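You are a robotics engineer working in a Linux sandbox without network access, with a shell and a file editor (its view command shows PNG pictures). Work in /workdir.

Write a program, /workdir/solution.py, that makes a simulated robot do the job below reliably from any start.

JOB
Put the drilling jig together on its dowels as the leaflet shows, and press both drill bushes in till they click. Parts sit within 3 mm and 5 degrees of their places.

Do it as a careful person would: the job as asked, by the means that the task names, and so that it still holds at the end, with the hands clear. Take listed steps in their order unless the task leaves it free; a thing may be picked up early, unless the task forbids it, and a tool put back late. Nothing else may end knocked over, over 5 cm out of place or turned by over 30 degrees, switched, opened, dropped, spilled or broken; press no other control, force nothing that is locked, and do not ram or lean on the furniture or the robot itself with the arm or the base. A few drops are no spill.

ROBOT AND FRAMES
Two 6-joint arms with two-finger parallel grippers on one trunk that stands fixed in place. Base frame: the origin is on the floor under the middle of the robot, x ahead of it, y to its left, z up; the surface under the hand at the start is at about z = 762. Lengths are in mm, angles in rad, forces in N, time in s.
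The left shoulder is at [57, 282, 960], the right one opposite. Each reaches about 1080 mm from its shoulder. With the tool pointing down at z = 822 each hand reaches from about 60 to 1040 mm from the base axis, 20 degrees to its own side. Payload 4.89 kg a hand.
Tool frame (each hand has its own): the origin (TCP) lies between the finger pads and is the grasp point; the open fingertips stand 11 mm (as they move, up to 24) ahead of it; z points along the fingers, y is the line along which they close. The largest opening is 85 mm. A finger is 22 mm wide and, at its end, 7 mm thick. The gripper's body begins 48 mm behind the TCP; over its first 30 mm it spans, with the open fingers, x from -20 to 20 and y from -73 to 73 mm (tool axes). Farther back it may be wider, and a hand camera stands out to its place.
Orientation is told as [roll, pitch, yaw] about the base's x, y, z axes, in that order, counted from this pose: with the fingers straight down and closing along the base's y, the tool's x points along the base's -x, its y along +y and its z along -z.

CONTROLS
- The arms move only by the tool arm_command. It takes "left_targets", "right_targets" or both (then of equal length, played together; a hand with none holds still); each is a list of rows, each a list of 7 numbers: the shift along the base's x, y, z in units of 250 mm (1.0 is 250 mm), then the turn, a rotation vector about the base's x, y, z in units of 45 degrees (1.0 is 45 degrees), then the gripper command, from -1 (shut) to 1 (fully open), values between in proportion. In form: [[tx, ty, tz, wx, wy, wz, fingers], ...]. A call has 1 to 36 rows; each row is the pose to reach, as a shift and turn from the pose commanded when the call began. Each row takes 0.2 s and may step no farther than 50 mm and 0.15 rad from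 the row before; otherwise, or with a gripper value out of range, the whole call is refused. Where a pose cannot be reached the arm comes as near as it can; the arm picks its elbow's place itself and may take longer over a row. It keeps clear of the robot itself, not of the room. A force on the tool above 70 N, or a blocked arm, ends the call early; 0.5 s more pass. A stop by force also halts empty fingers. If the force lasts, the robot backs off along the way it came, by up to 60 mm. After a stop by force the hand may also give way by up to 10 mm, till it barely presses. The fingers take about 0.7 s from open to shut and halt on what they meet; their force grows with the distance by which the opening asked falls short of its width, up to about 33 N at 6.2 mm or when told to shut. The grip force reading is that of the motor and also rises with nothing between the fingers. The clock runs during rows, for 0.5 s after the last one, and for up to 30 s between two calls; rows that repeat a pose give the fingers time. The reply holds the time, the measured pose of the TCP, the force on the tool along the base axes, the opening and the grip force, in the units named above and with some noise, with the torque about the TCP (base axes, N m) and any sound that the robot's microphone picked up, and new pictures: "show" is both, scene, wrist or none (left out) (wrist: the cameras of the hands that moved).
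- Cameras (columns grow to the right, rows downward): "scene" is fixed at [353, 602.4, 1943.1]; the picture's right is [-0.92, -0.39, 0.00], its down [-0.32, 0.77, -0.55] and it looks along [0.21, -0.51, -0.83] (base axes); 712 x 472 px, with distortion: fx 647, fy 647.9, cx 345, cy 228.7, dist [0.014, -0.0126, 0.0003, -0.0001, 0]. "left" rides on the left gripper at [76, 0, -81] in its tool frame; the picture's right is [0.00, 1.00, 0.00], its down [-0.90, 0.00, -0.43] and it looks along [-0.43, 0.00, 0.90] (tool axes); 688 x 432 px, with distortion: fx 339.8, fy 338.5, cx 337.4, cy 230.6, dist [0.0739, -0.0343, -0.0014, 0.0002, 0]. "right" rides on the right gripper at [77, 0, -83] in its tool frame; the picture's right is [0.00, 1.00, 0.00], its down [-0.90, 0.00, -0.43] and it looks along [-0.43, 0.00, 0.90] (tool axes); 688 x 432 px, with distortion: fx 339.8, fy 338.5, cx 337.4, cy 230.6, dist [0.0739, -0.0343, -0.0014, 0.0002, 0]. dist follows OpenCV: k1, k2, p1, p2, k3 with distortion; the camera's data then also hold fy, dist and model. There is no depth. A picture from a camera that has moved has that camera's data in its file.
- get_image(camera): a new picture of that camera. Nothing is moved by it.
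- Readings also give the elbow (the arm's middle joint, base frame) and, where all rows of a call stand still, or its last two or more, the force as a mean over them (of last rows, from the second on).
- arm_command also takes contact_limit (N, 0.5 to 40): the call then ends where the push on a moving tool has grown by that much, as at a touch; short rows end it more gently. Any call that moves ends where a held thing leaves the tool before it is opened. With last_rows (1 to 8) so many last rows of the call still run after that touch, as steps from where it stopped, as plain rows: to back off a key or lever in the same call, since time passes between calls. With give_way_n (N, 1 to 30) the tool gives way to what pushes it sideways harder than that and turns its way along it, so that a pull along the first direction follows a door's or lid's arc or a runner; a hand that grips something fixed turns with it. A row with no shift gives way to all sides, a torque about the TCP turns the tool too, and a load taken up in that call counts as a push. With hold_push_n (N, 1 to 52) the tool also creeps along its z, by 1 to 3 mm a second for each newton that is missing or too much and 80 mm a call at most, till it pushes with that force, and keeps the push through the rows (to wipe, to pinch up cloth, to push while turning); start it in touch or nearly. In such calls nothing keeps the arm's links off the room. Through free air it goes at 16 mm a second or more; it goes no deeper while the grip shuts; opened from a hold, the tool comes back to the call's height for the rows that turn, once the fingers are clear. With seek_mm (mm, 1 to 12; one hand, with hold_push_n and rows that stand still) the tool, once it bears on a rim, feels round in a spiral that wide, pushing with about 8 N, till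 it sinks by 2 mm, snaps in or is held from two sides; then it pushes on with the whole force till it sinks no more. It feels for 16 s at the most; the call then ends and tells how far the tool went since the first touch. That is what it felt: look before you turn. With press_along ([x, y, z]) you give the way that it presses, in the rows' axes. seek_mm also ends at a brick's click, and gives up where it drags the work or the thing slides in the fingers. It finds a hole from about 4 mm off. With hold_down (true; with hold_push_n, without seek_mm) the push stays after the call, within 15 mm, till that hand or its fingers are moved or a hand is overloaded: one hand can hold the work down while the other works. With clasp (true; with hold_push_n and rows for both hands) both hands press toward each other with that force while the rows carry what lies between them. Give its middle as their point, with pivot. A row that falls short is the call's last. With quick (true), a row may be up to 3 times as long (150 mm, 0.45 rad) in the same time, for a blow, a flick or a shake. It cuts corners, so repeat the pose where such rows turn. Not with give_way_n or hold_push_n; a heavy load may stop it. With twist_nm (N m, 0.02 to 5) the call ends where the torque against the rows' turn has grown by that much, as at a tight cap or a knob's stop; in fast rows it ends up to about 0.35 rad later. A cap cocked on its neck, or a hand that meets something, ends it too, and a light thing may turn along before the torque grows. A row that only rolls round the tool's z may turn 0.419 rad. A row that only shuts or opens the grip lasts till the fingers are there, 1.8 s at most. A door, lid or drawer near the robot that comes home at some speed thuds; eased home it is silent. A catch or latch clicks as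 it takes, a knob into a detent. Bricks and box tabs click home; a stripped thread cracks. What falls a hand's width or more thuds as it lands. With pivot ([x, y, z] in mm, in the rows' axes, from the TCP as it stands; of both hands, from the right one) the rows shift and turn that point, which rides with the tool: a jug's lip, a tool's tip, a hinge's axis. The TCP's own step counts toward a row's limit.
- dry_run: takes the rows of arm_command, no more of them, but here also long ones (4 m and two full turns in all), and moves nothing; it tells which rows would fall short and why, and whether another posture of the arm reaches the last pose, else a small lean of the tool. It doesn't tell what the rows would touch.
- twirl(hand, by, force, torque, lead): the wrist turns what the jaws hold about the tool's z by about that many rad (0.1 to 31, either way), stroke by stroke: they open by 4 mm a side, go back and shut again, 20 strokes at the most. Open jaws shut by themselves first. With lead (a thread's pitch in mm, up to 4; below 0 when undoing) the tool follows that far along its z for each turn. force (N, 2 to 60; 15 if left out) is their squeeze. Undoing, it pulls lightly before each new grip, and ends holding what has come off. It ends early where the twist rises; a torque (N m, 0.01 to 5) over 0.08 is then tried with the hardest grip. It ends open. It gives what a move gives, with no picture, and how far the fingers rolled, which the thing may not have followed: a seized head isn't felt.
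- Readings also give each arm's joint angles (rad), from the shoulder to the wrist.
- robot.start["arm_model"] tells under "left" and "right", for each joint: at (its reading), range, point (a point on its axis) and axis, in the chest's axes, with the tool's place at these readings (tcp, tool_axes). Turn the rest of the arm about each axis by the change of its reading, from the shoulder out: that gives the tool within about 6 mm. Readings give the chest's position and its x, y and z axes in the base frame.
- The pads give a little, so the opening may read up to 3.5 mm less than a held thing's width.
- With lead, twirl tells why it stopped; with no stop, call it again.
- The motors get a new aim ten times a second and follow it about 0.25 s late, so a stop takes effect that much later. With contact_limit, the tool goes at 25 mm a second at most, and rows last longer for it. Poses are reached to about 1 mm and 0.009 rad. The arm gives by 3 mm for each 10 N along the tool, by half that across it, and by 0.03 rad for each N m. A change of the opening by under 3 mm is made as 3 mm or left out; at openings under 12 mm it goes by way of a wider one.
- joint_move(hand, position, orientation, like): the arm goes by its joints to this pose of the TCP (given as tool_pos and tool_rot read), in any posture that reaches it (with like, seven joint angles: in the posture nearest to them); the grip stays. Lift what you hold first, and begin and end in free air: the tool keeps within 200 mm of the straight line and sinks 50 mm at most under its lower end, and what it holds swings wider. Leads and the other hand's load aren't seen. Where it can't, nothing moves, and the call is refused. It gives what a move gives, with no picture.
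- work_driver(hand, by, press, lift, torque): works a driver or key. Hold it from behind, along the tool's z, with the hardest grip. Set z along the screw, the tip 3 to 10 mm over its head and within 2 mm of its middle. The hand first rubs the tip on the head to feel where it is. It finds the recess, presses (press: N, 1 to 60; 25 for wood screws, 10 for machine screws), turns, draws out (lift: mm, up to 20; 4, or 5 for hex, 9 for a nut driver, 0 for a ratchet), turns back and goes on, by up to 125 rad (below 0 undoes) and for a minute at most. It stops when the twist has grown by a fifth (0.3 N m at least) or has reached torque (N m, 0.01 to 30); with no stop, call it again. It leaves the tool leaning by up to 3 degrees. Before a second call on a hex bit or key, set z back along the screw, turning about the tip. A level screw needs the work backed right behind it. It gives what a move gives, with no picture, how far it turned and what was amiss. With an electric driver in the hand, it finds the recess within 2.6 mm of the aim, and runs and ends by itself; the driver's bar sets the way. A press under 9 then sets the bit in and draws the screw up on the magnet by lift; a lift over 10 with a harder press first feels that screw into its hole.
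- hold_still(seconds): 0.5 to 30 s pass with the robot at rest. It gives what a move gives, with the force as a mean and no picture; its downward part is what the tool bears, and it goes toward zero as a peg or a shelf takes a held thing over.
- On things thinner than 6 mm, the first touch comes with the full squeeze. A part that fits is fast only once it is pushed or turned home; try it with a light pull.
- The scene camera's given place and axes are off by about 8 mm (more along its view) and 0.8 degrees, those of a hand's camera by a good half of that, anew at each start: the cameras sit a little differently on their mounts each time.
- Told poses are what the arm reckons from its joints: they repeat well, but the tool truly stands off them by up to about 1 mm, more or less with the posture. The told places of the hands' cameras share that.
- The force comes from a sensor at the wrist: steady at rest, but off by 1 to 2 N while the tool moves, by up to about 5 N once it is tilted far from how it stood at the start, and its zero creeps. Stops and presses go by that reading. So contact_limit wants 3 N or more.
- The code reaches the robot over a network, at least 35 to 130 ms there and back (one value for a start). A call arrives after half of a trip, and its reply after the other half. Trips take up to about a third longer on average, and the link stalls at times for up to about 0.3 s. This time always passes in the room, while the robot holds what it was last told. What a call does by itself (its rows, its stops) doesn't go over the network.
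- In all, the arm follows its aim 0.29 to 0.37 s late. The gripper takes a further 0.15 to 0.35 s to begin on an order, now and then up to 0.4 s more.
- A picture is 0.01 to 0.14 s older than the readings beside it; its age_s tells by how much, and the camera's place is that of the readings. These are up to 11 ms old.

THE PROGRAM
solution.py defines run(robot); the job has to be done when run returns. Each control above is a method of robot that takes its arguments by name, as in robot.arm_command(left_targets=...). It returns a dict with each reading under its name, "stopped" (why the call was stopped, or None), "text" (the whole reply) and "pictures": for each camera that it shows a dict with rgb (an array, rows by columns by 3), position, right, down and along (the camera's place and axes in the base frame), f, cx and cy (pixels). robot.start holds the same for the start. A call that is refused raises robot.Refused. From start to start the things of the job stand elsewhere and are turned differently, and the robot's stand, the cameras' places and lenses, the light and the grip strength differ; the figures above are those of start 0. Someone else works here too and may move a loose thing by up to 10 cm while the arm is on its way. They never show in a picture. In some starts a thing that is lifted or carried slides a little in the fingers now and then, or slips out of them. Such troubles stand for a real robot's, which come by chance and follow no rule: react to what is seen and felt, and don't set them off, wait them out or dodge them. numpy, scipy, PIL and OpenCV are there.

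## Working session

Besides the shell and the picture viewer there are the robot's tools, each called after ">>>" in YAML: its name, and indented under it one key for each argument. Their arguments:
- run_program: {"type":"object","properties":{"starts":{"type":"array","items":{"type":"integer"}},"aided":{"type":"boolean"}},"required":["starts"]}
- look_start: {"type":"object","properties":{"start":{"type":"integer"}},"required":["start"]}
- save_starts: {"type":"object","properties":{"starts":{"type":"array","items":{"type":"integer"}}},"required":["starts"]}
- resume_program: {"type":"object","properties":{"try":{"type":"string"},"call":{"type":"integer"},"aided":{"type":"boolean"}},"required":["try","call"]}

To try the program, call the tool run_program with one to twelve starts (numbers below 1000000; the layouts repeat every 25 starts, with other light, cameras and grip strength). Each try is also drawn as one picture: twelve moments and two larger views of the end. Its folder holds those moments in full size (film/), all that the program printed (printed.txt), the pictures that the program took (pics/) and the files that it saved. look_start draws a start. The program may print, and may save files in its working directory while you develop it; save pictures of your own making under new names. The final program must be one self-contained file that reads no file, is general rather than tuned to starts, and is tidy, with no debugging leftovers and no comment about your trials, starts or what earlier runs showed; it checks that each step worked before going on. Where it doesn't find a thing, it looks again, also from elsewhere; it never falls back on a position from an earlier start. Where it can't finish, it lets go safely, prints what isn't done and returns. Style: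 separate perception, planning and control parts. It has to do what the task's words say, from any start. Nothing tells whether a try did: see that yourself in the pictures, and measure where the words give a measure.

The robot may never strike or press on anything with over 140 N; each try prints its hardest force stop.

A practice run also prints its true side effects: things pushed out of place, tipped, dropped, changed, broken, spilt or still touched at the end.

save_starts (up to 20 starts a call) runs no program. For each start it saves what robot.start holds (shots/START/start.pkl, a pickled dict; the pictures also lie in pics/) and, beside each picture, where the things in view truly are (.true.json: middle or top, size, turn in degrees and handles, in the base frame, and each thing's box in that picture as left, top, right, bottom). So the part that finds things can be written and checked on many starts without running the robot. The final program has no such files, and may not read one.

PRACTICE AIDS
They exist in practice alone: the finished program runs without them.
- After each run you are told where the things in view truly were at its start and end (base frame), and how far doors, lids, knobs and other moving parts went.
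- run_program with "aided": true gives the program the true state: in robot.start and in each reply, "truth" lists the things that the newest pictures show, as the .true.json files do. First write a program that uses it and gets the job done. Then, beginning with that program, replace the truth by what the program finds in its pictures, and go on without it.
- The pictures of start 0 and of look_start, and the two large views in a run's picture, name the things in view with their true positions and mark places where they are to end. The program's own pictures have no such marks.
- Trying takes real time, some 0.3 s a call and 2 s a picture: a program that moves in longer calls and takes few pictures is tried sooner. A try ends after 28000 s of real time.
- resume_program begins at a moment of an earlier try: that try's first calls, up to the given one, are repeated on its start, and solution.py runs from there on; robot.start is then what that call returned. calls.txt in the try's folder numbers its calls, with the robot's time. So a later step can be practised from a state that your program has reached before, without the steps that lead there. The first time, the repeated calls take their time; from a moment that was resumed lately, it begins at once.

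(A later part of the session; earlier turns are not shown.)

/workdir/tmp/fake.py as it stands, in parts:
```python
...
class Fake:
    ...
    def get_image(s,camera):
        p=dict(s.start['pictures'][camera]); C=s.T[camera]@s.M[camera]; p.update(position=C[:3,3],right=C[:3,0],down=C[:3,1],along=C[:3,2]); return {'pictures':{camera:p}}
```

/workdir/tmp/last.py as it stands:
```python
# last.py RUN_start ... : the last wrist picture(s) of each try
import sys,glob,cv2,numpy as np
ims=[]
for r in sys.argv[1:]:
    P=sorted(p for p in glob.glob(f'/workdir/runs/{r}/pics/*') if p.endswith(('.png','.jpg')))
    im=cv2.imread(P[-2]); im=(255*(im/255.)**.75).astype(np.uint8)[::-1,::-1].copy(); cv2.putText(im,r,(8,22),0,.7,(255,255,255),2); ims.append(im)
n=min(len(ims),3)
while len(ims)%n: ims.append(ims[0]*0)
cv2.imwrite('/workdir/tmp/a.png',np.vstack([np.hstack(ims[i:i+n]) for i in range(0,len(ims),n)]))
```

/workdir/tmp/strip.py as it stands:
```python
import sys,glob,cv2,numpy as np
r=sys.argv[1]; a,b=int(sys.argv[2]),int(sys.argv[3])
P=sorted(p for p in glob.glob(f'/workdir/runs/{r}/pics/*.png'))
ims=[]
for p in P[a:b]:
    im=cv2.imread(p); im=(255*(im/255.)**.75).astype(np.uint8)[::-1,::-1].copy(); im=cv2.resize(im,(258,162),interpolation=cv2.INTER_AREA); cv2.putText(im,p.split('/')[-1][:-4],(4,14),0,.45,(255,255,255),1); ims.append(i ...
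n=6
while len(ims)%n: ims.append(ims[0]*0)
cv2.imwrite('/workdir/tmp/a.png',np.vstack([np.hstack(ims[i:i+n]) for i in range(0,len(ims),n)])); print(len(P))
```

>>> run_program:
  starts: [721115,732216,743318,754420,765521,776622,787723,798803,809912,820024]

```text
start 721115: the program ran to its end; ended at 742 s after 396 calls; force stops 0; side effects: none; picture: runs/035_start721115/film.png
truly, at the start (base frame, mm): backing pad middle [789.0, -212.0, 784.0], turned -109.0 degrees; backing pad middle [591.0, -165.0, 781.0], turned -76.0 degrees; long dowel middle [660.0, 310.0, 804.0], turned -90.0 degrees; long dowel middle [660.0, 268.0, 804.0], turned -90.0 degrees; long dowel middle [660.0, 226.0, 804.0], turned -90.0 degrees; long dowel middle [715.0, 310.0, 804.0], turned -90.0 degrees; long dowel middle [715.0, 268.0, 804.0], turned -90.0 degrees; long dowel middle [715.0, 226.0, 804.0], turned -90.0 degrees; long fence middle [872.0, 110.0, 789.0], turned 92.0 degrees; short guide middle [805.0, 329.0, 789.0], turned -124.0 degrees; end stop middle [619.0, 166.0, 789.0], turned -104.0 degrees; bush bridge middle [907.0, -258.0, 779.0], turned 75.0 degrees; drill bush middle [605.0, -235.0, 784.0], turned 101.0 degrees; drill bush middle [645.0, -245.0, 787.0], turned -90.0 degrees; jig base middle [715.0, 30.0, 786.0], turned -90.0 degrees; drill bit middle [850.0, 481.0, 826.0], turned -90.0 degrees
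truly, at the end (base frame, mm): backing pad middle [715.0, -55.0, 800.0], turned -90.0 degrees; backing pad middle [715.0, 100.0, 800.0], turned -90.0 degrees; long dowel middle [683.0, 154.0, 812.0], turned -105.0 degrees; long dowel middle [683.0, 40.0, 812.0], turned -45.0 degrees; long dowel middle [683.0, 100.0, 812.0], turned -90.0 degrees; long dowel middle [748.0, 154.0, 812.0], turned -105.0 degrees; long dowel middle [748.0, 100.0, 812.0], turned -31.0 degrees; long dowel middle [748.0, -60.0, 812.0], turned -31.0 degrees; long fence middle [748.0, 19.0, 813.0], turned 90.0 degrees; short guide middle [683.0, 69.0, 813.0], turned 90.0 degrees; end stop middle [716.0, 153.0, 813.0], turned 180.0 degrees; bush bridge middle [716.0, 100.0, 834.0], turned 90.0 degrees; drill bush middle [716.0, 116.0, 840.0], turned 96.0 degrees; drill bush middle [716.0, 84.0, 840.0], turned -30.0 degrees
truly, parts that move: extraction switch turns from 0 (shut) to 90 (open) degrees: 0 at the start, 0 to 0 on the way, 0 at the end
The jig is put together.

start 732216: the program ran to its end; ended at 1376 s after 725 calls; force stops 0; side effects: none; picture: runs/035_start732216/film.png
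truly, at the start (base frame, mm): backing pad middle [701.0, -313.0, 784.0], turned -63.0 degrees; backing pad middle [778.0, -315.0, 784.0], turned -90.0 degrees; long dowel middle [660.0, 210.0, 804.0], turned -90.0 degrees; long dowel middle [660.0, 168.0, 804.0], turned -90.0 degrees; long dowel middle [660.0, 126.0, 804.0], turned -90.0 degrees; long dowel middle [715.0, 210.0, 804.0], turned -90.0 degrees; long dowel middle [715.0, 168.0, 804.0], turned -90.0 degrees; long dowel middle [715.0, 126.0, 804.0], turned -90.0 degrees; long fence middle [865.0, -50.0, 789.0], turned -90.0 degrees; short guide middle [791.0, 199.0, 789.0], turned -127.0 degrees; end stop middle [611.0, -109.0, 789.0], turned -106.0 degrees; bush bridge middle [868.0, -351.0, 780.0], turned 26.0 degrees; drill bush middle [685.0, -423.0, 772.0], turned -55.0 degrees; drill bush middle [799.0, -156.0, 784.0], turned -151.0 degrees; drill bit middle [850.0, 381.0, 826.0], turned -90.0 degrees; jig base middle [715.0, -70.0, 786.0], turned -90.0 degrees
truly, at the end (base frame, mm): backing pad middle [716.0, 1.0, 800.0], turned -90.0 degrees; backing pad middle [715.0, -154.0, 800.0], turned -90.0 degrees; long dowel middle [683.0, 55.0, 812.0], turned -105.0 degrees; long dowel middle [683.0, 0.0, 812.0], turned -33.0 degrees; long dowel middle [748.0, -159.0, 812.0], turned -150.0 degrees; long dowel middle [684.0, -60.0, 812.0], turned -123.0 degrees; long dowel middle [748.0, 55.0, 812.0], turned -45.0 degrees; long dowel middle [748.0, 1.0, 812.0], turned -22.0 degrees; long fence middle [749.0, -79.0, 813.0], turned -90.0 degrees; short guide middle [684.0, -30.0, 813.0], turned 90.0 degrees; end stop middle [716.0, 55.0, 813.0], turned 0.0 degrees; bush bridge middle [716.0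, 1.0, 834.0], turned 91.0 degrees; drill bush middle [717.0, -15.0, 840.0], turned -155.0 degrees; drill bush middle [716.0, 17.0, 840.0], turned -121.0 degrees
truly, parts that move: extraction switch turns from 0 (shut) to 90 (open) degrees: 0 at the start, 0 to 0 on the way, 0 at the end; top bench drawer slides from 0 (shut) to 400 (open) mm: 0 at the start, 0 to 0 on the way, 0 at the end; drill power switch turns from 0 (shut) to 90 (open) degrees: 0 at the start, 0 to 0 on the way, 0 at the end
Step 4: the dowel slipped out of the fingers.
Step 10: the short guide slipped out of the fingers.
Step 11: the end stop slipped out of the fingers.
Step 13: no click was heard as the drill bush was pressed.
Step 13: the drill bush isn't home.
Step 13: no click was heard as the drill bush was pressed.
Step 13: the drill bush isn't home.
Step 13: the drill bush isn't where it was.
Step 13: the drill bush can't be brought to its place.
The jig is put together.

start 743318: the program ran to its end; ended at 782 s after 421 calls; force stops 0; side effects: none; picture: runs/035_start743318/film.png
truly, at the start (base frame, mm): backing pad middle [788.0, -223.0, 784.0], turned -95.0 degrees; backing pad middle [723.0, -4.0, 784.0], turned 82.0 degrees; long dowel middle [760.0, 260.0, 804.0], turned -90.0 degrees; long dowel middle [760.0, 218.0, 804.0], turned -90.0 degrees; long dowel middle [760.0, 176.0, 804.0], turned -90.0 degrees; long dowel middle [815.0, 260.0, 804.0], turned -90.0 degrees; long dowel middle [815.0, 218.0, 804.0], turned -90.0 degrees; long dowel middle [815.0, 176.0, 804.0], turned -90.0 degrees; long fence middle [965.0, 0.0, 789.0], turned -90.0 degrees; short guide middle [965.0, 285.0, 789.0], turned 163.0 degrees; end stop middle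 [979.0, 192.0, 789.0], turned -102.0 degrees; bush bridge middle [958.0, -245.0, 780.0], turned 0.0 degrees; drill bush middle [934.0, -322.0, 784.0], turned -64.0 degrees; drill bush middle [688.0, -158.0, 772.0], turned 99.0 degrees
truly, at the end (base frame, mm): backing pad middle [815.0, -105.0, 800.0], turned -90.0 degrees; backing pad middle [815.0, 50.0, 800.0], turned 90.0 degrees; long dowel middle [848.0, 104.0, 812.0], turned -105.0 degrees; long dowel middle [848.0, 50.0, 812.0], turned -30.0 degrees; long dowel middle [847.0, -110.0, 812.0], turned -124.0 degrees; long dowel middle [783.0, 50.0, 812.0], turned -80.0 degrees; long dowel middle [783.0, -10.0, 812.0], turned -43.0 degrees; long dowel middle [783.0, 104.0, 812.0], turned -91.0 degrees; long fence middle [848.0, -30.0, 813.0], turned -90.0 degrees; short guide middle [783.0, 20.0, 813.0], turned 90.0 degrees; end stop middle [816.0, 104.0, 813.0], turned -180.0 degrees; bush bridge middle [816.0, 49.0, 834.0], turned -90.0 degrees; drill bush middle [816.0, 65.0, 840.0], turned -34.0 degrees; drill bush middle [816.0, 33.0, 840.0], turned -163.0 degrees
truly, parts that move: extraction switch turns from 0 (shut) to 90 (open) degrees: 0 at the start, 0 to 0 on the way, 0 at the end; drill power switch turns from 0 (shut) to 90 (open) degrees: 0 at the start, 0 to 0 on the way, 0 at the end
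Step 7: the dowel slipped out of the fingers.
Step 10: the short guide slipped out of the fingers.
The jig is put together.

start 754420: the program ran to its end; ended at 730 s after 390 calls; force stops 0; side effects: none; picture: runs/035_start754420/film.png
truly, at the start (base frame, mm): backing pad middle [608.0, -205.0, 784.0], turned -139.0 degrees; backing pad middle [771.0, -328.0, 784.0], turned -85.0 degrees; long dowel middle [660.0, 160.0, 804.0], turned -90.0 degrees; long dowel middle [660.0, 118.0, 804.0], turned -90.0 degrees; long dowel middle [660.0, 76.0, 804.0], turned -90.0 degrees; long dowel middle [715.0, 160.0, 804.0], turned -90.0 degrees; long dowel middle [715.0, 118.0, 804.0], turned -90.0 degrees; long dowel middle [715.0, 76.0, 804.0], turned -90.0 degrees; long fence middle [848.0, -152.0, 789.0], turned 82.0 degrees; short guide middle [864.0, 166.0, 789.0], turned -14.0 degrees; end stop middle [603.0, 55.0, 789.0], turned -71.0 degrees; bush bridge middle [875.0, -440.0, 778.0], turned -47.0 degrees; drill bush middle [730.0, -406.0, 784.0], turned 162.0 degrees; drill bush middle [726.0, -300.0, 784.0], turned 103.0 degrees; drill bit middle [850.0, 331.0, 826.0], turned -90.0 degrees; jig base middle [715.0, -120.0, 786.0], turned -90.0 degrees
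truly, at the end (base frame, mm): backing pad middle [715.0, -50.0, 800.0], turned -90.0 degrees; backing pad middle [715.0, -205.0, 800.0], turned -90.0 degrees; long dowel middle [748.0, 4.0, 812.0], turned -90.0 degrees; long dowel middle [748.0, -50.0, 812.0], turned -146.0 degrees; long dowel middle [748.0, -210.0, 812.0], turned -146.0 degrees; long dowel middle [683.0, 4.0, 812.0], turned -105.0 degrees; long dowel middle [683.0, -50.0, 812.0], turned -33.0 degrees; long dowel middle [683.0, -110.0, 812.0], turned -136.0 degrees; long fence middle [748.0, -129.0, 813.0], turned 90.0 degrees; short guide middle [683.0, -80.0, 813.0], turned -89.0 degrees; end stop middle [716.0, 4.0, 813.0], turned 0.0 degrees; bush bridge middle [715.0, -49.0, 834.0], turned -90.0 degrees; drill bush middle [715.0, -33.0, 840.0], turned -168.0 degrees; drill bush middle [715.0, -65.0, 840.0], turned 133.0 degrees
truly, parts that move: extraction switch turns from 0 (shut) to 90 (open) degrees: 0 at the start, 0 to 0 on the way, 0 at the end; drill power switch turns from 0 (shut) to 90 (open) degrees: 0 at the start, 0 to 0 on the way, 0 at the end
The jig is put together.

start 765521: the program ran to its end; ended at 772 s after 412 calls; force stops 0; side effects: none; picture: runs/035_start765521/film.png
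truly, at the start (base frame, mm): backing pad middle [843.0, -212.0, 784.0], turned -111.0 degrees; backing pad middle [587.0, -264.0, 781.0], turned 156.0 degrees; long dowel middle [660.0, 310.0, 804.0], turned -90.0 degrees; long dowel middle [660.0, 268.0, 804.0], turned -90.0 degrees; long dowel middle [660.0, 226.0, 804.0], turned -90.0 degrees; long dowel middle [715.0, 310.0, 804.0], turned -90.0 degrees; long dowel middle [715.0, 268.0, 804.0], turned -90.0 degrees; long dowel middle [715.0, 226.0, 804.0], turned -90.0 degrees; long fence middle [865.0, 50.0, 789.0], turned -90.0 degrees; short guide middle [826.0, 271.0, 789.0], turned -68.0 degrees; end stop middle [813.0, 30.0, 789.0], turned -90.0 degrees; bush bridge middle [842.0, -119.0, 780.0], turned 86.0 degrees; drill bush middle [612.0, 22.0, 784.0], turned 172.0 degrees; drill bush middle [869.0, -278.0, 784.0], turned -20.0 degrees; jig base middle [715.0, 30.0, 786.0], turned -90.0 degrees; drilling jig board middle [750.0, 30.0, 778.0], turned -90.0 degrees
truly, at the end (base frame, mm): backing pad middle [715.0, -54.0, 800.0], turned -91.0 degrees; backing pad middle [715.0, 100.0, 800.0], turned -90.0 degrees; long dowel middle [683.0, 154.0, 812.0], turned -90.0 degrees; long dowel middle [683.0, 100.0, 812.0], turned -31.0 degrees; long dowel middle [683.0, 41.0, 812.0], turned -45.0 degrees; long dowel middle [748.0, 154.0, 812.0], turned -90.0 degrees; long dowel middle [748.0, 100.0, 812.0], turned -30.0 degrees; long dowel middle [747.0, -60.0, 812.0], turned -30.0 degrees; long fence middle [747.0, 21.0, 813.0], turned -90.0 degrees; short guide middle [683.0, 70.0, 813.0], turned -89.0 degrees; end stop middle [715.0, 154.0, 813.0], turned 1.0 degrees; bush bridge middle [716.0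, 101.0, 834.0], turned 90.0 degrees; drill bush middle [716.0, 117.0, 840.0], turned -172.0 degrees; drill bush middle [716.0, 85.0, 840.0], turned 39.0 degrees
truly, parts that move: extraction switch turns from 0 (shut) to 90 (open) degrees: 0 at the start, 0 to 0 on the way, 0 at the end
Step 12: the bush bridge isn't where it was.
The jig is put together.

start 776622: the program ran to its end; ended at 829 s after 461 calls; force stops 0; side effects: none; picture: runs/035_start776622/film.png
truly, at the start (base frame, mm): backing pad middle [816.0, -291.0, 779.0], turned -1.0 degrees; backing pad middle [947.0, -141.0, 784.0], turned 71.0 degrees; long dowel middle [760.0, 310.0, 804.0], turned -90.0 degrees; long dowel middle [760.0, 268.0, 804.0], turned -90.0 degrees; long dowel middle [760.0, 226.0, 804.0], turned -90.0 degrees; long dowel middle [815.0, 310.0, 804.0], turned -90.0 degrees; long dowel middle [815.0, 268.0, 804.0], turned -90.0 degrees; long dowel middle [815.0, 226.0, 804.0], turned -90.0 degrees; long fence middle [965.0, 50.0, 789.0], turned -90.0 degrees; short guide middle [955.0, 311.0, 789.0], turned 24.0 degrees; end stop middle [913.0, -17.0, 789.0], turned -76.0 degrees; bush bridge middle [972.0, -255.0, 780.0], turned 38.0 degrees; drill bush middle [855.0, -142.0, 784.0], turned -27.0 degrees; drill bush middle [715.0, 5.0, 784.0], turned 167.0 degrees; jig base middle [815.0, 30.0, 786.0], turned -90.0 degrees; drilling jig board middle [850.0, 30.0, 778.0], turned -90.0 degrees
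truly, at the end (base frame, mm): backing pad middle [815.0, -55.0, 800.0], turned 90.0 degrees; backing pad middle [815.0, 100.0, 800.0], turned 90.0 degrees; long dowel middle [783.0, 100.0, 812.0], turned -150.0 degrees; long dowel middle [783.0, 154.0, 812.0], turned -105.0 degrees; long dowel middle [783.0, 40.0, 812.0], turned -44.0 degrees; long dowel middle [848.0, 100.0, 812.0], turned -90.0 degrees; long dowel middle [848.0, -60.0, 812.0], turned -90.0 degrees; long dowel middle [848.0, 154.0, 812.0], turned -105.0 degrees; long fence middle [848.0, 20.0, 813.0], turned -90.0 degrees; short guide middle [783.0, 70.0, 813.0], turned -90.0 degrees; end stop middle [816.0, 154.0, 813.0], turned 0.0 degrees; bush bridge middle [816.0, 101.0, 834.0], turned 90.0 degrees; drill bush middle [816.0, 85.0, 840.0], turned -27.0 degrees; drill bush middle [817.0, 117.0, 840.0], turned 163.0 degrees
truly, parts that move: extraction switch turns from 0 (shut) to 90 (open) degrees: 0 at the start, 0 to 0 on the way, 0 at the end; drill power switch turns from 0 (shut) to 90 (open) degrees: 0 at the start, 0 to 0 on the way, 0 at the end
Step 13: the drill bush isn't where it was.
The jig is put together.

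start 787723: the program ran to its end; ended at 750 s after 405 calls; force stops 0; side effects: none; picture: runs/035_start787723/film.png
truly, at the start (base frame, mm): backing pad middle [856.0, -339.0, 784.0], turned 82.0 degrees; backing pad middle [762.0, -218.0, 784.0], turned 55.0 degrees; long dowel middle [810.0, 210.0, 804.0], turned -90.0 degrees; long dowel middle [810.0, 168.0, 804.0], turned -90.0 degrees; long dowel middle [810.0, 126.0, 804.0], turned -90.0 degrees; long dowel middle [865.0, 210.0, 804.0], turned -90.0 degrees; long dowel middle [865.0, 168.0, 804.0], turned -90.0 degrees; long dowel middle [865.0, 126.0, 804.0], turned -90.0 degrees; long fence middle [987.0, -108.0, 789.0], turned 92.0 degrees; short guide middle [767.0, 21.0, 789.0], turned 88.0 degrees; end stop middle [973.0, 174.0, 789.0], turned 130.0 degrees; bush bridge middle [959.0, -320.0, 780.0], turned 28.0 degrees; drill bush middle [756.0, -379.0, 784.0], turned 36.0 degrees; drill bush middle [756.0, -82.0, 784.0], turned 76.0 degrees
truly, at the end (base frame, mm): backing pad middle [865.0, -155.0, 800.0], turned 90.0 degrees; backing pad middle [865.0, 0.0, 800.0], turned 90.0 degrees; long dowel middle [898.0, 54.0, 812.0], turned -120.0 degrees; long dowel middle [898.0, -1.0, 812.0], turned -89.0 degrees; long dowel middle [897.0, -160.0, 812.0], turned -121.0 degrees; long dowel middle [833.0, -60.0, 812.0], turned -90.0 degrees; long dowel middle [833.0, 0.0, 812.0], turned -26.0 degrees; long dowel middle [833.0, 54.0, 812.0], turned -90.0 degrees; long fence middle [898.0, -80.0, 813.0], turned 89.0 degrees; short guide middle [833.0, -30.0, 813.0], turned 90.0 degrees; end stop middle [866.0, 54.0, 813.0], turned -179.0 degrees; bush bridge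 middle [866.0, 0.0, 834.0], turned 89.0 degrees; drill bush middle [866.0, -16.0, 840.0], turned 34.0 degrees; drill bush middle [867.0, 16.0, 840.0], turned 92.0 degrees
truly, parts that move: extraction switch turns from 0 (shut) to 90 (open) degrees: 0 at the start, 0 to 0 on the way, 0 at the end
The jig is put together.

start 798803: the program ran to its end; ended at 904 s after 489 calls; force stops 0; side effects: none; picture: runs/035_start798803/film.png
truly, at the start (base frame, mm): backing pad middle [1012.0, -411.0, 780.0], turned -118.0 degrees; backing pad middle [819.0, -314.0, 784.0], turned 95.0 degrees; long dowel middle [760.0, 160.0, 804.0], turned -90.0 degrees; long dowel middle [760.0, 118.0, 804.0], turned -90.0 degrees; long dowel middle [760.0, 76.0, 804.0], turned -90.0 degrees; long dowel middle [815.0, 160.0, 804.0], turned -90.0 degrees; long dowel middle [815.0, 118.0, 804.0], turned -90.0 degrees; long dowel middle [815.0, 76.0, 804.0], turned -90.0 degrees; long fence middle [940.0, -306.0, 789.0], turned 96.0 degrees; short guide middle [957.0, 55.0, 789.0], turned -107.0 degrees; end stop middle [687.0, -35.0, 786.0], turned 131.0 degrees; bush bridge middle [713.0, -249.0, 780.0], turned 5.0 degrees; drill bush middle [653.0, -327.0, 772.0], turned -51.0 degrees; drill bush middle [774.0, -341.0, 784.0], turned 95.0 degrees; jig base middle [815.0, -120.0, 786.0], turned -90.0 degrees; drilling jig board middle [850.0, -120.0, 778.0], turned -90.0 degrees
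truly, at the end (base frame, mm): backing pad middle [816.0, -50.0, 800.0], turned -90.0 degrees; backing pad middle [815.0, -205.0, 800.0], turned -90.0 degrees; long dowel middle [848.0, 4.0, 812.0], turned -90.0 degrees; long dowel middle [848.0, -50.0, 812.0], turned -146.0 degrees; long dowel middle [847.0, -210.0, 812.0], turned -147.0 degrees; long dowel middle [783.0, -109.0, 812.0], turned -56.0 degrees; long dowel middle [782.0, -49.0, 812.0], turned -26.0 degrees; long dowel middle [783.0, 4.0, 812.0], turned -90.0 degrees; long fence middle [847.0, -130.0, 813.0], turned -90.0 degrees; short guide middle [783.0, -79.0, 813.0], turned -89.0 degrees; end stop middle [815.0, 5.0, 813.0], turned 180.0 degrees; bush bridge middle [815.0, -49.0, 834.0], turned -92.0 degrees; drill bush middle [814.0, -65.0, 840.0], turned -157.0 degrees; drill bush middle [815.0, -33.0, 840.0], turned 109.0 degrees
truly, parts that move: extraction switch turns from 0 (shut) to 90 (open) degrees: 0 at the start, 0 to 0 on the way, 0 at the end
Step 2: the backing pad doesn't sit in the fingers as it should.
Step 14: the drill bush isn't where it was.
The jig is put together.

start 809912: the program ran to its end; ended at 777 s after 411 calls; force stops 0; side effects: none; picture: runs/035_start809912/film.png
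truly, at the start (base frame, mm): backing pad middle [759.0, -273.0, 784.0], turned -178.0 degrees; backing pad middle [639.0, -121.0, 779.0], turned 88.0 degrees; long dowel middle [710.0, 210.0, 804.0], turned -90.0 degrees; long dowel middle [710.0, 168.0, 804.0], turned -90.0 degrees; long dowel middle [710.0, 126.0, 804.0], turned -90.0 degrees; long dowel middle [765.0, 210.0, 804.0], turned -90.0 degrees; long dowel middle [765.0, 168.0, 804.0], turned -90.0 degrees; long dowel middle [765.0, 126.0, 804.0], turned -90.0 degrees; long fence middle [915.0, -50.0, 789.0], turned -90.0 degrees; short guide middle [931.0, 202.0, 789.0], turned 15.0 degrees; end stop middle [848.0, -68.0, 789.0], turned -90.0 degrees; bush bridge middle [946.0, -357.0, 780.0], turned 83.0 degrees; drill bush middle [681.0, -37.0, 784.0], turned -155.0 degrees; drill bush middle [729.0, -331.0, 784.0], turned -135.0 degrees; drill bit middle [900.0, 381.0, 826.0], turned -90.0 degrees; drill bit middle [900.0, 433.0, 826.0], turned -90.0 degrees
truly, at the end (base frame, mm): backing pad middle [766.0, -156.0, 800.0], turned -90.0 degrees; backing pad middle [765.0, -1.0, 800.0], turned 90.0 degrees; long dowel middle [733.0, 53.0, 812.0], turned -121.0 degrees; long dowel middle [733.0, 0.0, 812.0], turned -33.0 degrees; long dowel middle [798.0, -161.0, 812.0], turned -146.0 degrees; long dowel middle [798.0, 54.0, 812.0], turned -105.0 degrees; long dowel middle [798.0, 0.0, 812.0], turned -31.0 degrees; long dowel middle [733.0, -61.0, 812.0], turned -105.0 degrees; long fence middle [798.0, -80.0, 813.0], turned -90.0 degrees; short guide middle [733.0, -31.0, 813.0], turned -90.0 degrees; end stop middle [766.0, 54.0, 813.0], turned -180.0 degrees; bush bridge middle [765.0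, 1.0, 834.0], turned 90.0 degrees; drill bush middle [765.0, 17.0, 840.0], turned -160.0 degrees; drill bush middle [765.0, -15.0, 840.0], turned -82.0 degrees
truly, parts that move: extraction switch turns from 0 (shut) to 90 (open) degrees: 0 at the start, 0 to 0 on the way, 0 at the end; drill power switch turns from 0 (shut) to 90 (open) degrees: 0 at the start, 0 to 0 on the way, 0 at the end
The jig is put together.

start 820024: the program ran to its end; ended at 695 s after 393 calls; force stops 0; side effects: none; picture: runs/035_start820024/film.png
truly, at the start (base frame, mm): backing pad middle [770.0, -221.0, 784.0], turned 93.0 degrees; backing pad middle [828.0, -265.0, 784.0], turned -90.0 degrees; long dowel middle [710.0, 260.0, 804.0], turned -90.0 degrees; long dowel middle [710.0, 218.0, 804.0], turned -90.0 degrees; long dowel middle [710.0, 176.0, 804.0], turned -90.0 degrees; long dowel middle [765.0, 260.0, 804.0], turned -90.0 degrees; long dowel middle [765.0, 218.0, 804.0], turned -90.0 degrees; long dowel middle [765.0, 176.0, 804.0], turned -90.0 degrees; long fence middle [915.0, 0.0, 789.0], turned -90.0 degrees; short guide middle [658.0, -40.0, 789.0], turned 84.0 degrees; end stop middle [906.0, 211.0, 789.0], turned 126.0 degrees; bush bridge middle [908.0, -245.0, 780.0], turned 0.0 degrees; drill bush middle [921.0, -319.0, 784.0], turned -177.0 degrees; drill bush middle [940.0, -168.0, 784.0], turned 4.0 degrees; jig base middle [765.0, -20.0, 786.0], turned -90.0 degrees
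truly, at the end (base frame, mm): backing pad middle [765.0, -105.0, 800.0], turned 90.0 degrees; backing pad middle [765.0, 50.0, 800.0], turned -90.0 degrees; long dowel middle [733.0, 104.0, 812.0], turned -105.0 degrees; long dowel middle [733.0, 50.0, 812.0], turned -31.0 degrees; long dowel middle [733.0, -10.0, 812.0], turned -123.0 degrees; long dowel middle [798.0, 104.0, 812.0], turned -45.0 degrees; long dowel middle [798.0, 50.0, 812.0], turned -31.0 degrees; long fence middle [798.0, -30.0, 813.0], turned -90.0 degrees; short guide middle [733.0, 20.0, 813.0], turned 91.0 degrees; end stop middle [766.0, 104.0, 813.0], turned -180.0 degrees; bush bridge middle [766.0, 51.0, 834.0], turned -90.0 degrees; drill bush middle [766.0, 35.0, 840.0], turned 56.0 degrees
truly, parts that move: extraction switch turns from 0 (shut) to 90 (open) degrees: 0 at the start, 0 to 0 on the way, 0 at the end; drill power switch turns from 0 (shut) to 90 (open) degrees: 0 at the start, 0 to 0 on the way, 0 at the end
The jig is put together.
```

```bash
cd /workdir; python tmp/last.py 035_start820024; cp tmp/a.png tmp/b.png; python tmp/strip.py 035_start732216 -84 -6
```

```text
172
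```

View /workdir/tmp/b.png

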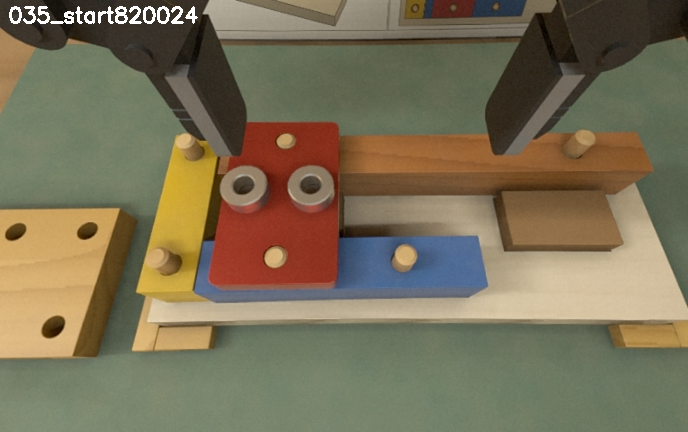

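View /workdir/tmp/a.png

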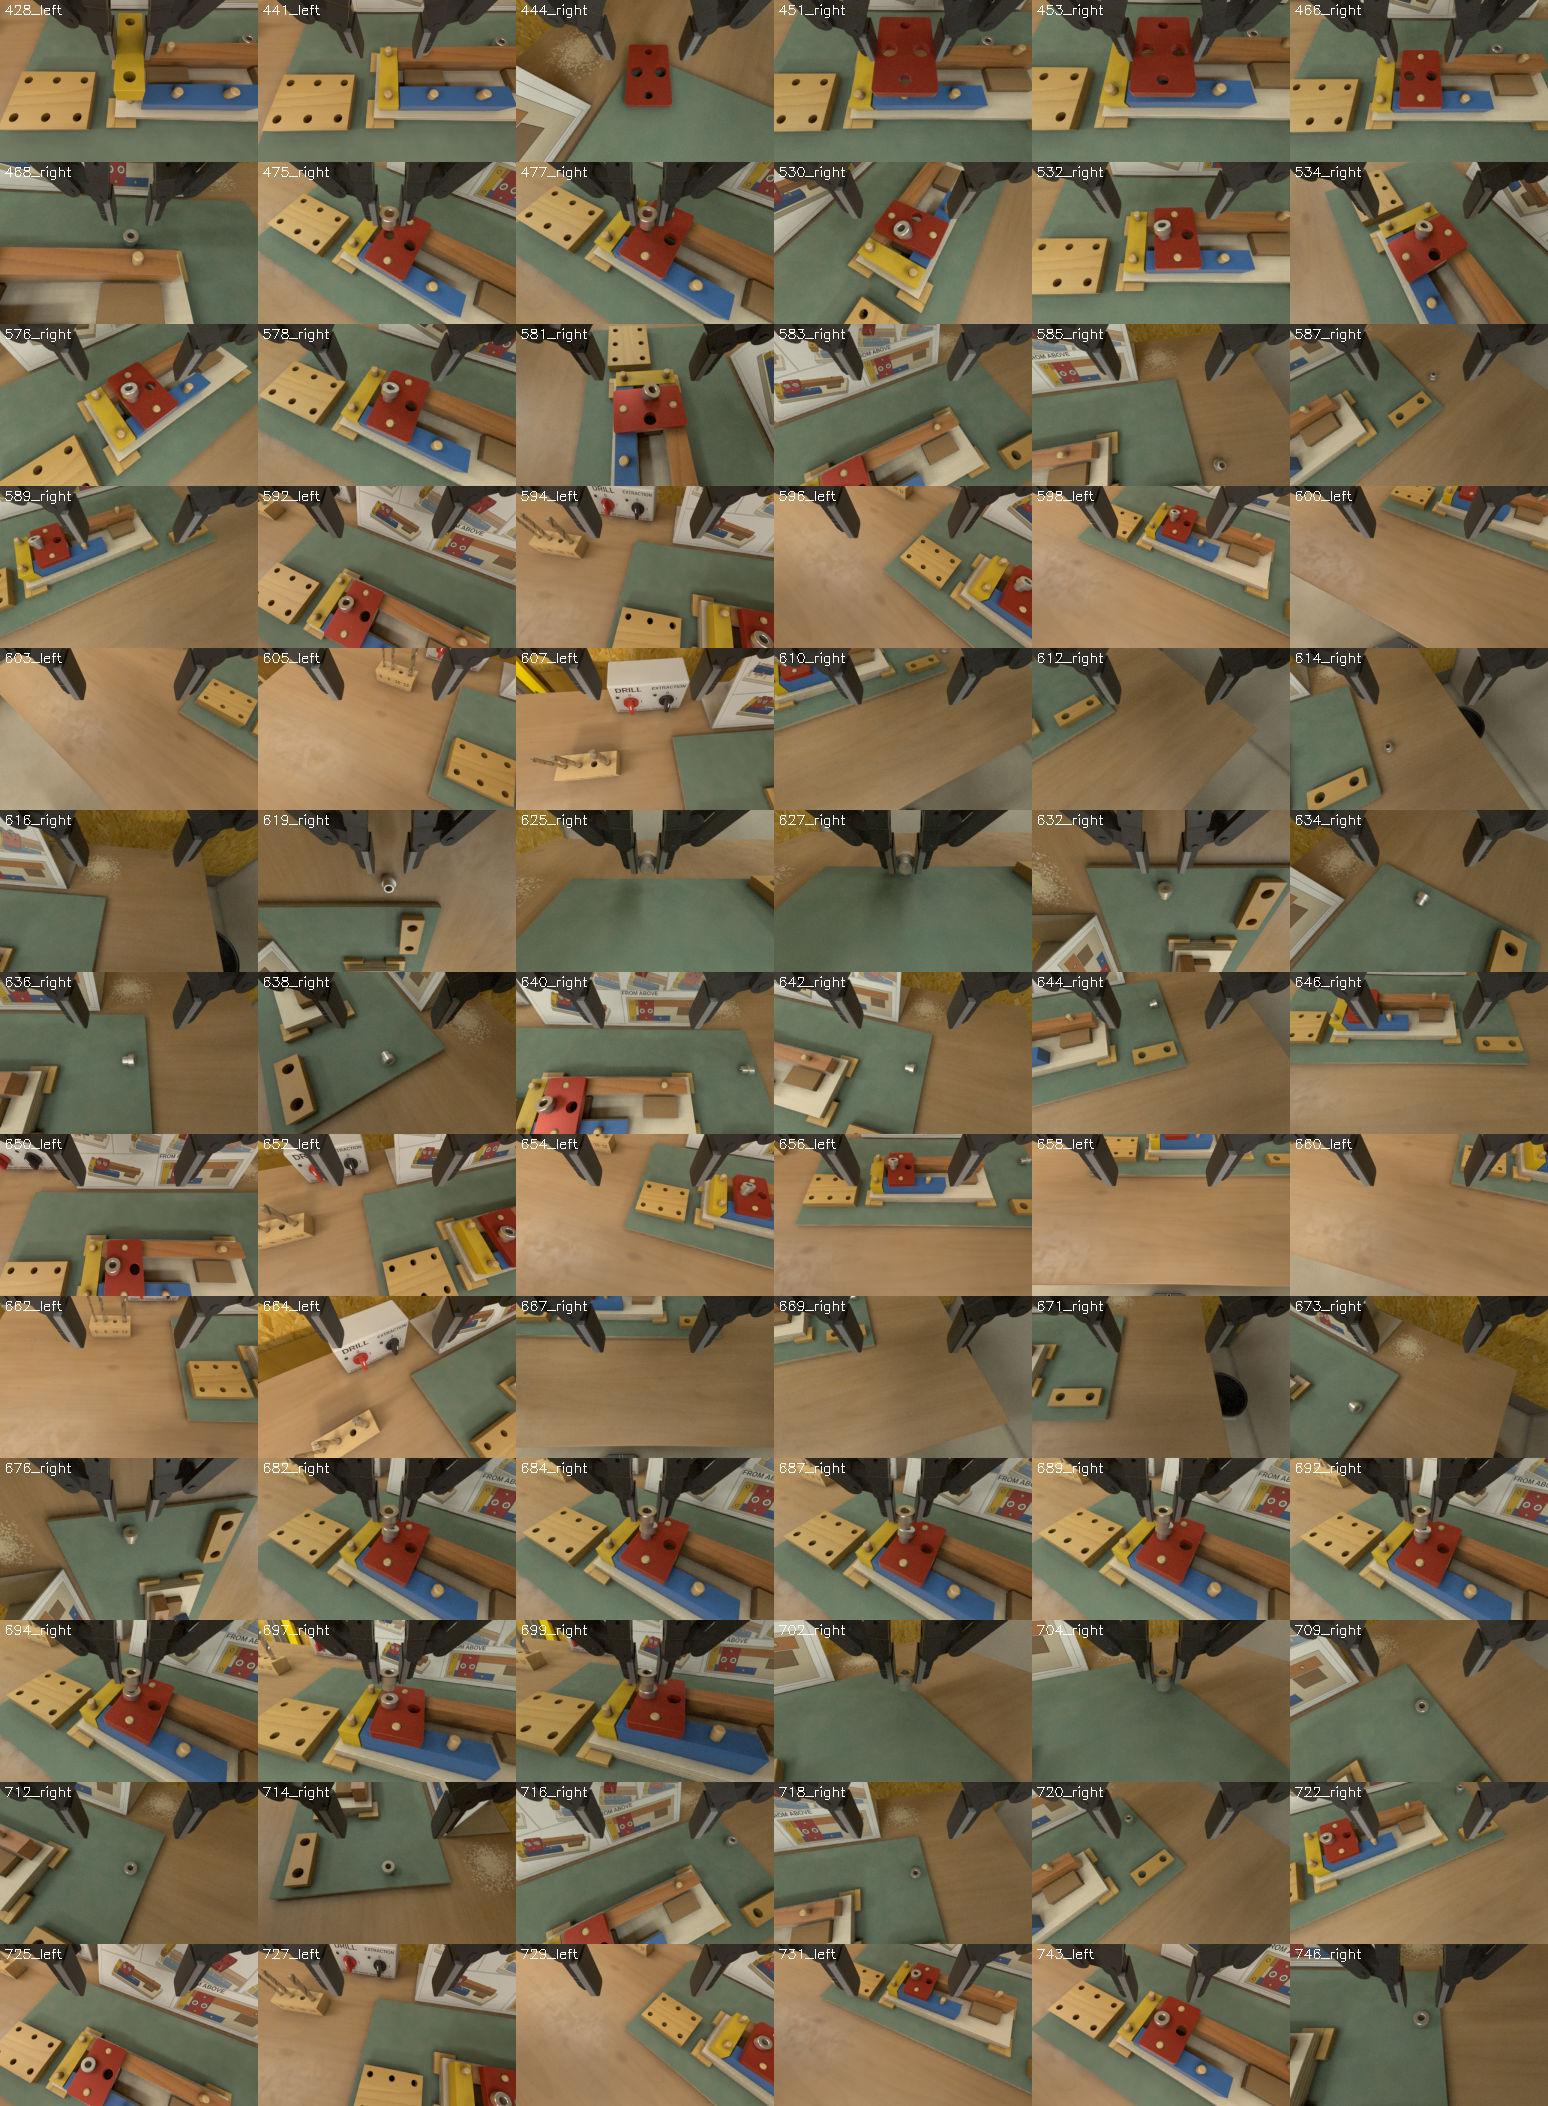

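```bash
cd /workdir; python - <<'E'
import cv2,numpy as np,glob
ims=[]
for n,c in [(475,(340,285)),(477,(340,285)),(530,(320,255)),(532,(330,255)),(534,(335,255)),(578,(330,260)),(581,(330,250)),(743,(335,235))]:
    im=cv2.imread(glob.glob(f'runs/035_start732216/pics/{n}_*.png')[0]); im=im[c[1]-75:c[1]+75,c[0]-75:c[0]+75]
    im=(255*(im/255.)**.7).astype(np.uint8)[::-1,::-1]; im=cv2.resize(im,None,fx=2.2,fy=2.2,interpolation=cv2.INTER_CUBIC); cv2.putText(im,str(n),(4,14),0,.5,(255,255,255),1); ims.append(im)
cv2.imwrite('tmp/a.png',np.vstack([np.hstack(ims[:4]),np.hstack(ims[4:])]))
E
sed -n 410,490p runs/035_start732216/calls.txt | awk '{printf "%s:%s ", $1,$2}'; ls runs/035_start732216/pics/*.png | awk -F/ '{print $NF}' | awk -F_ '$1<480' | wc -l; cat runs/035_start732216/pics/477_right.json | head -c 900
```

```text
410:770.7 411:772.0 412:773.9 413:775.6 414:777.0 415:778.1 416:779.6 417:780.5 418:784.5 419:785.4 420:786.5 421:788.9 422:790.4 423:792.0 424:794.9 425:795.8 426:797.5 427:798.5 428:799.9 429:801.0 430:803.3 431:804.4 432:805.5 433:806.6 434:807.7 435:808.8 436:809.9 437:811.2 438:812.7 439:814.0 440:815.9 441:817.6 442:818.7 443:819.8 444:820.9 445:822.0 446:823.1 447:824.2 448:825.4 449:826.5 450:827.6 451:828.7 452:829.8 453:831.1 454:832.2 455:833.3 456:834.4 457:835.5 458:836.6 459:837.7 460:838.8 461:839.9 462:841.0 463:842.2 464:843.5 465:844.6 466:845.7 467:846.8 468:847.9 469:849.0 470:850.1 471:851.2 472:852.3 473:853.4 474:854.6 475:855.9 476:857.0 477:858.5 478:861.9 479:862.8 480:865.4 481:866.3 482:868.9 483:869.8 484:875.7 485:877.5 486:878.9 487:880.0 488:881.1 489:882.2 490:883.3 97
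{"position": [648.7, -21.7, 964.9], "right": [-0.5009, 0.8656, 0.002], "down": [0.7803, 0.4505, 0.4336], "along": [0.3744, 0.2188, -0.9011], "f": 339.8, "cx": 337.4, "cy": 230.6, "fy": 338.5, "dist": [0.0739, -0.0343, -0.0014, 0.0002, 0], "model": "radial", "age_s": 0.04}
```

View /workdir/tmp/a.png

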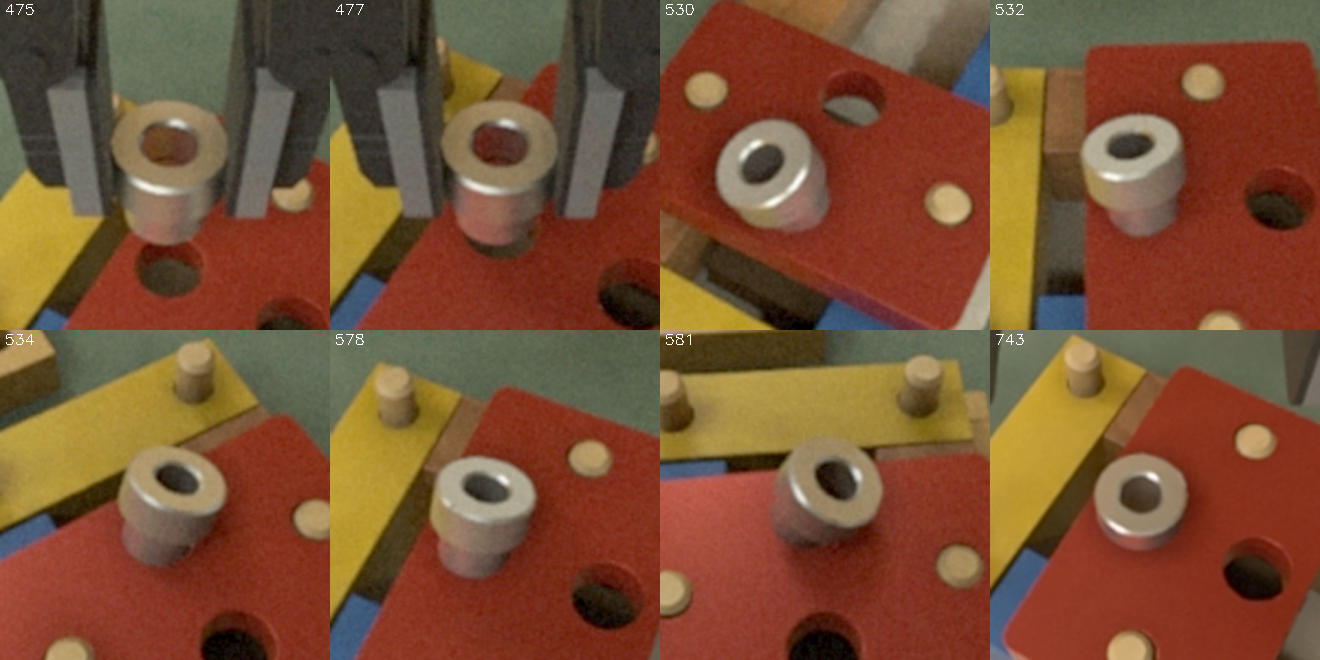

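```bash
cd /workdir; cat > solution.py <<'E'
def run(robot):
    print([l for l in robot.start.get("text","").splitlines() if not l.startswith(("left","chest"))])
    r=robot.get_image(camera="right")
    print([t for t in r["truth"] if "bush" in t["name"]])
    print({k:v for k,v in robot.start.items() if k.startswith("right_") and "joint" not in k})
E
```

```text
(no output)
```

>>> resume_program:
  try: "035_start732216"
  call: 430
  aided: true

```text
start 732216: the program ran to its end; ended at 803 s after 1 calls; force stops 0; side effects: jig bush1 is still touched; picture: runs/036_start732216/film.png
truly, at the start (base frame, mm): backing pad middle [701.0, -313.0, 784.0], turned -63.0 degrees; backing pad middle [778.0, -315.0, 784.0], turned -90.0 degrees; long dowel middle [660.0, 210.0, 804.0], turned -90.0 degrees; long dowel middle [660.0, 168.0, 804.0], turned -90.0 degrees; long dowel middle [660.0, 126.0, 804.0], turned -90.0 degrees; long dowel middle [715.0, 210.0, 804.0], turned -90.0 degrees; long dowel middle [715.0, 168.0, 804.0], turned -90.0 degrees; long dowel middle [715.0, 126.0, 804.0], turned -90.0 degrees; long fence middle [865.0, -50.0, 789.0], turned -90.0 degrees; short guide middle [791.0, 199.0, 789.0], turned -127.0 degrees; end stop middle [611.0, -109.0, 789.0], turned -106.0 degrees; bush bridge middle [868.0, -351.0, 780.0], turned 26.0 degrees; drill bush middle [685.0, -423.0, 772.0], turned -55.0 degrees; drill bush middle [799.0, -156.0, 784.0], turned -151.0 degrees; drill bit middle [850.0, 381.0, 826.0], turned -90.0 degrees; jig base middle [715.0, -70.0, 786.0], turned -90.0 degrees
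truly, at the end (base frame, mm): backing pad middle [715.0, 0.0, 800.0], turned -90.0 degrees; backing pad middle [715.0, -155.0, 800.0], turned -90.0 degrees; long dowel middle [682.0, 54.0, 812.0], turned -105.0 degrees; long dowel middle [683.0, -1.0, 812.0], turned -31.0 degrees; long dowel middle [748.0, -160.0, 812.0], turned -150.0 degrees; long dowel middle [683.0, -61.0, 812.0], turned -123.0 degrees; long dowel middle [748.0, 53.0, 812.0], turned -45.0 degrees; long dowel middle [748.0, -1.0, 812.0], turned -21.0 degrees; long fence middle [748.0, -80.0, 813.0], turned -90.0 degrees; short guide middle [683.0, -31.0, 813.0], turned 91.0 degrees; end stop middle [715.0, 54.0, 813.0], turned 0.0 degrees; bush bridge middle [715.0, -1.0, 834.0], turned 90.0 degrees; drill bush middle [685.0, -423.0, 772.0], turned -55.0 degrees; drill bush middle [715.0, 15.0, 850.0], turned -115.0 degrees; jig base middle [715.0, -71.0, 786.0], turned -90.0 degrees; drilling jig board middle [750.0, -70.0, 778.0], turned -90.0 degrees
truly, parts that move: extraction switch turns from 0 (shut) to 90 (open) degrees: 0 at the start, 0 to 0 on the way, 0 at the end; top bench drawer slides from 0 (shut) to 400 (open) mm: 0 at the start, 0 to 0 on the way, 0 at the end; drill power switch turns from 0 (shut) to 90 (open) degrees: 0 at the start, 0 to 0 on the way, 0 at the end
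['time_s: 803.3', 'right_tool_pos: [715.0, 15.6, 874.3]', 'right_tool_rot: [0.004, -0.018, 0.534]', 'right_contact_force: [-0.3, -0.1, 1.1]', 'right_moment: [0.13, -0.09, 0.01]', 'right_finger_gap: 21.2', 'right_gripper_force: 38.2', 'right_joint angles: [0.414, 0.801, 0.0, 1.138, 1.955, 1.564, -0.12]', 'right_elbow: [337.0, -290.9, 1255.9]', "right joints allow a turn about the tool's z of: [3.142, -2.793]", "stopped in row 9 (right hand): the force on the tool changed by as much as was asked; the commanded pose now lies on the row's line, as far along as the tool got"]
[{'name': 'bush bridge', 'centre': [715.0, -1.0, 834.0], 'size': [58.0, 91.0, 12.0], 'yaw': 90.0, 'tilt': 0, 'foot_top_z': [828.0, 840.0]}, {'name': 'drill bush', 'centre': [715.0, 15.0, 850.0], 'size': [22.0, 21.0, 21.0], 'yaw': -115.0, 'tilt': 11, 'foot_top_z': [836.0, 863.0]}]
{'right_tool_pos': [715.0, 15.6, 874.3], 'right_tool_rot': [0.004, -0.018, 0.534], 'right_contact_force': [-0.3, -0.1, 1.1], 'right_moment': [0.13, -0.09, 0.01], 'right_finger_gap': 21.2, 'right_gripper_force': 38.2, 'right_elbow': [337.0, -290.9, 1255.9]}
```

>>> resume_program:
  try: "035_start732216"
  call: 436
  aided: true

```text
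start 732216: the program ran to its end; ended at 810 s after 1 calls; force stops 0; side effects: jig bush1 is still touched; picture: runs/037_start732216/film.png
truly, at the start (base frame, mm): backing pad middle [701.0, -313.0, 784.0], turned -63.0 degrees; backing pad middle [778.0, -315.0, 784.0], turned -90.0 degrees; long dowel middle [660.0, 210.0, 804.0], turned -90.0 degrees; long dowel middle [660.0, 168.0, 804.0], turned -90.0 degrees; long dowel middle [660.0, 126.0, 804.0], turned -90.0 degrees; long dowel middle [715.0, 210.0, 804.0], turned -90.0 degrees; long dowel middle [715.0, 168.0, 804.0], turned -90.0 degrees; long dowel middle [715.0, 126.0, 804.0], turned -90.0 degrees; long fence middle [865.0, -50.0, 789.0], turned -90.0 degrees; short guide middle [791.0, 199.0, 789.0], turned -127.0 degrees; end stop middle [611.0, -109.0, 789.0], turned -106.0 degrees; bush bridge middle [868.0, -351.0, 780.0], turned 26.0 degrees; drill bush middle [685.0, -423.0, 772.0], turned -55.0 degrees; drill bush middle [799.0, -156.0, 784.0], turned -151.0 degrees; drill bit middle [850.0, 381.0, 826.0], turned -90.0 degrees; jig base middle [715.0, -70.0, 786.0], turned -90.0 degrees
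truly, at the end (base frame, mm): backing pad middle [715.0, 0.0, 800.0], turned -90.0 degrees; backing pad middle [715.0, -155.0, 800.0], turned -90.0 degrees; long dowel middle [682.0, 54.0, 812.0], turned -105.0 degrees; long dowel middle [682.0, -2.0, 812.0], turned -32.0 degrees; long dowel middle [683.0, -61.0, 812.0], turned -123.0 degrees; long dowel middle [747.0, 53.0, 812.0], turned -45.0 degrees; long dowel middle [747.0, -1.0, 812.0], turned -21.0 degrees; long fence middle [748.0, -80.0, 813.0], turned -90.0 degrees; short guide middle [683.0, -32.0, 813.0], turned 91.0 degrees; end stop middle [715.0, 53.0, 813.0], turned 0.0 degrees; bush bridge middle [714.0, -2.0, 834.0], turned 92.0 degrees; drill bush middle [685.0, -423.0, 772.0], turned -55.0 degrees; drill bush middle [715.0, 15.0, 846.0], turned -111.0 degrees; jig base middle [715.0, -71.0, 786.0], turned -90.0 degrees; drilling jig board middle [750.0, -70.0, 778.0], turned -90.0 degrees; drilling jig leaflet middle [990.0, -70.0, 905.0], turned -90.0 degrees
['time_s: 809.9', 'right_tool_pos: [716.3, 15.9, 868.4]', 'right_tool_rot: [0.005, -0.025, 0.533]', 'right_contact_force: [2.7, 2.6, 22.5]', 'right_moment: [0.13, -0.17, -0.01]', 'right_finger_gap: 20.8', 'right_gripper_force: 38.2', 'right_joint angles: [0.412, 0.806, 0.0, 1.145, 1.976, 1.562, -0.119]', 'right_elbow: [338.0, -290.9, 1253.9]', "right joints allow a turn about the tool's z of: [3.142, -2.793]"]
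[{'name': 'bush bridge', 'centre': [714.0, -2.0, 834.0], 'size': [58.0, 91.0, 12.0], 'yaw': 92.0, 'tilt': 0, 'foot_top_z': [828.0, 840.0]}, {'name': 'drill bush', 'centre': [685.0, -423.0, 772.0], 'size': [22.0, 21.0, 21.0], 'yaw': -55.0, 'tilt': 180, 'foot_top_z': [762.0, 783.0]}, {'name': 'drill bush', 'centre': [715.0, 15.0, 846.0], 'size': [22.0, 21.0, 21.0], 'yaw': -111.0, 'tilt': 27, 'foot_top_z': [830.0, 862.0]}]
{'right_tool_pos': [716.3, 15.9, 868.4], 'right_tool_rot': [0.005, -0.025, 0.533], 'right_contact_force': [2.7, 2.6, 22.5], 'right_moment': [0.13, -0.17, -0.01], 'right_finger_gap': 20.8, 'right_gripper_force': 38.2, 'right_elbow': [338.0, -290.9, 1253.9]}
```

```bash
cd /workdir; cp tmp/final_v3.py solution.py
```

```text
(no output)
```

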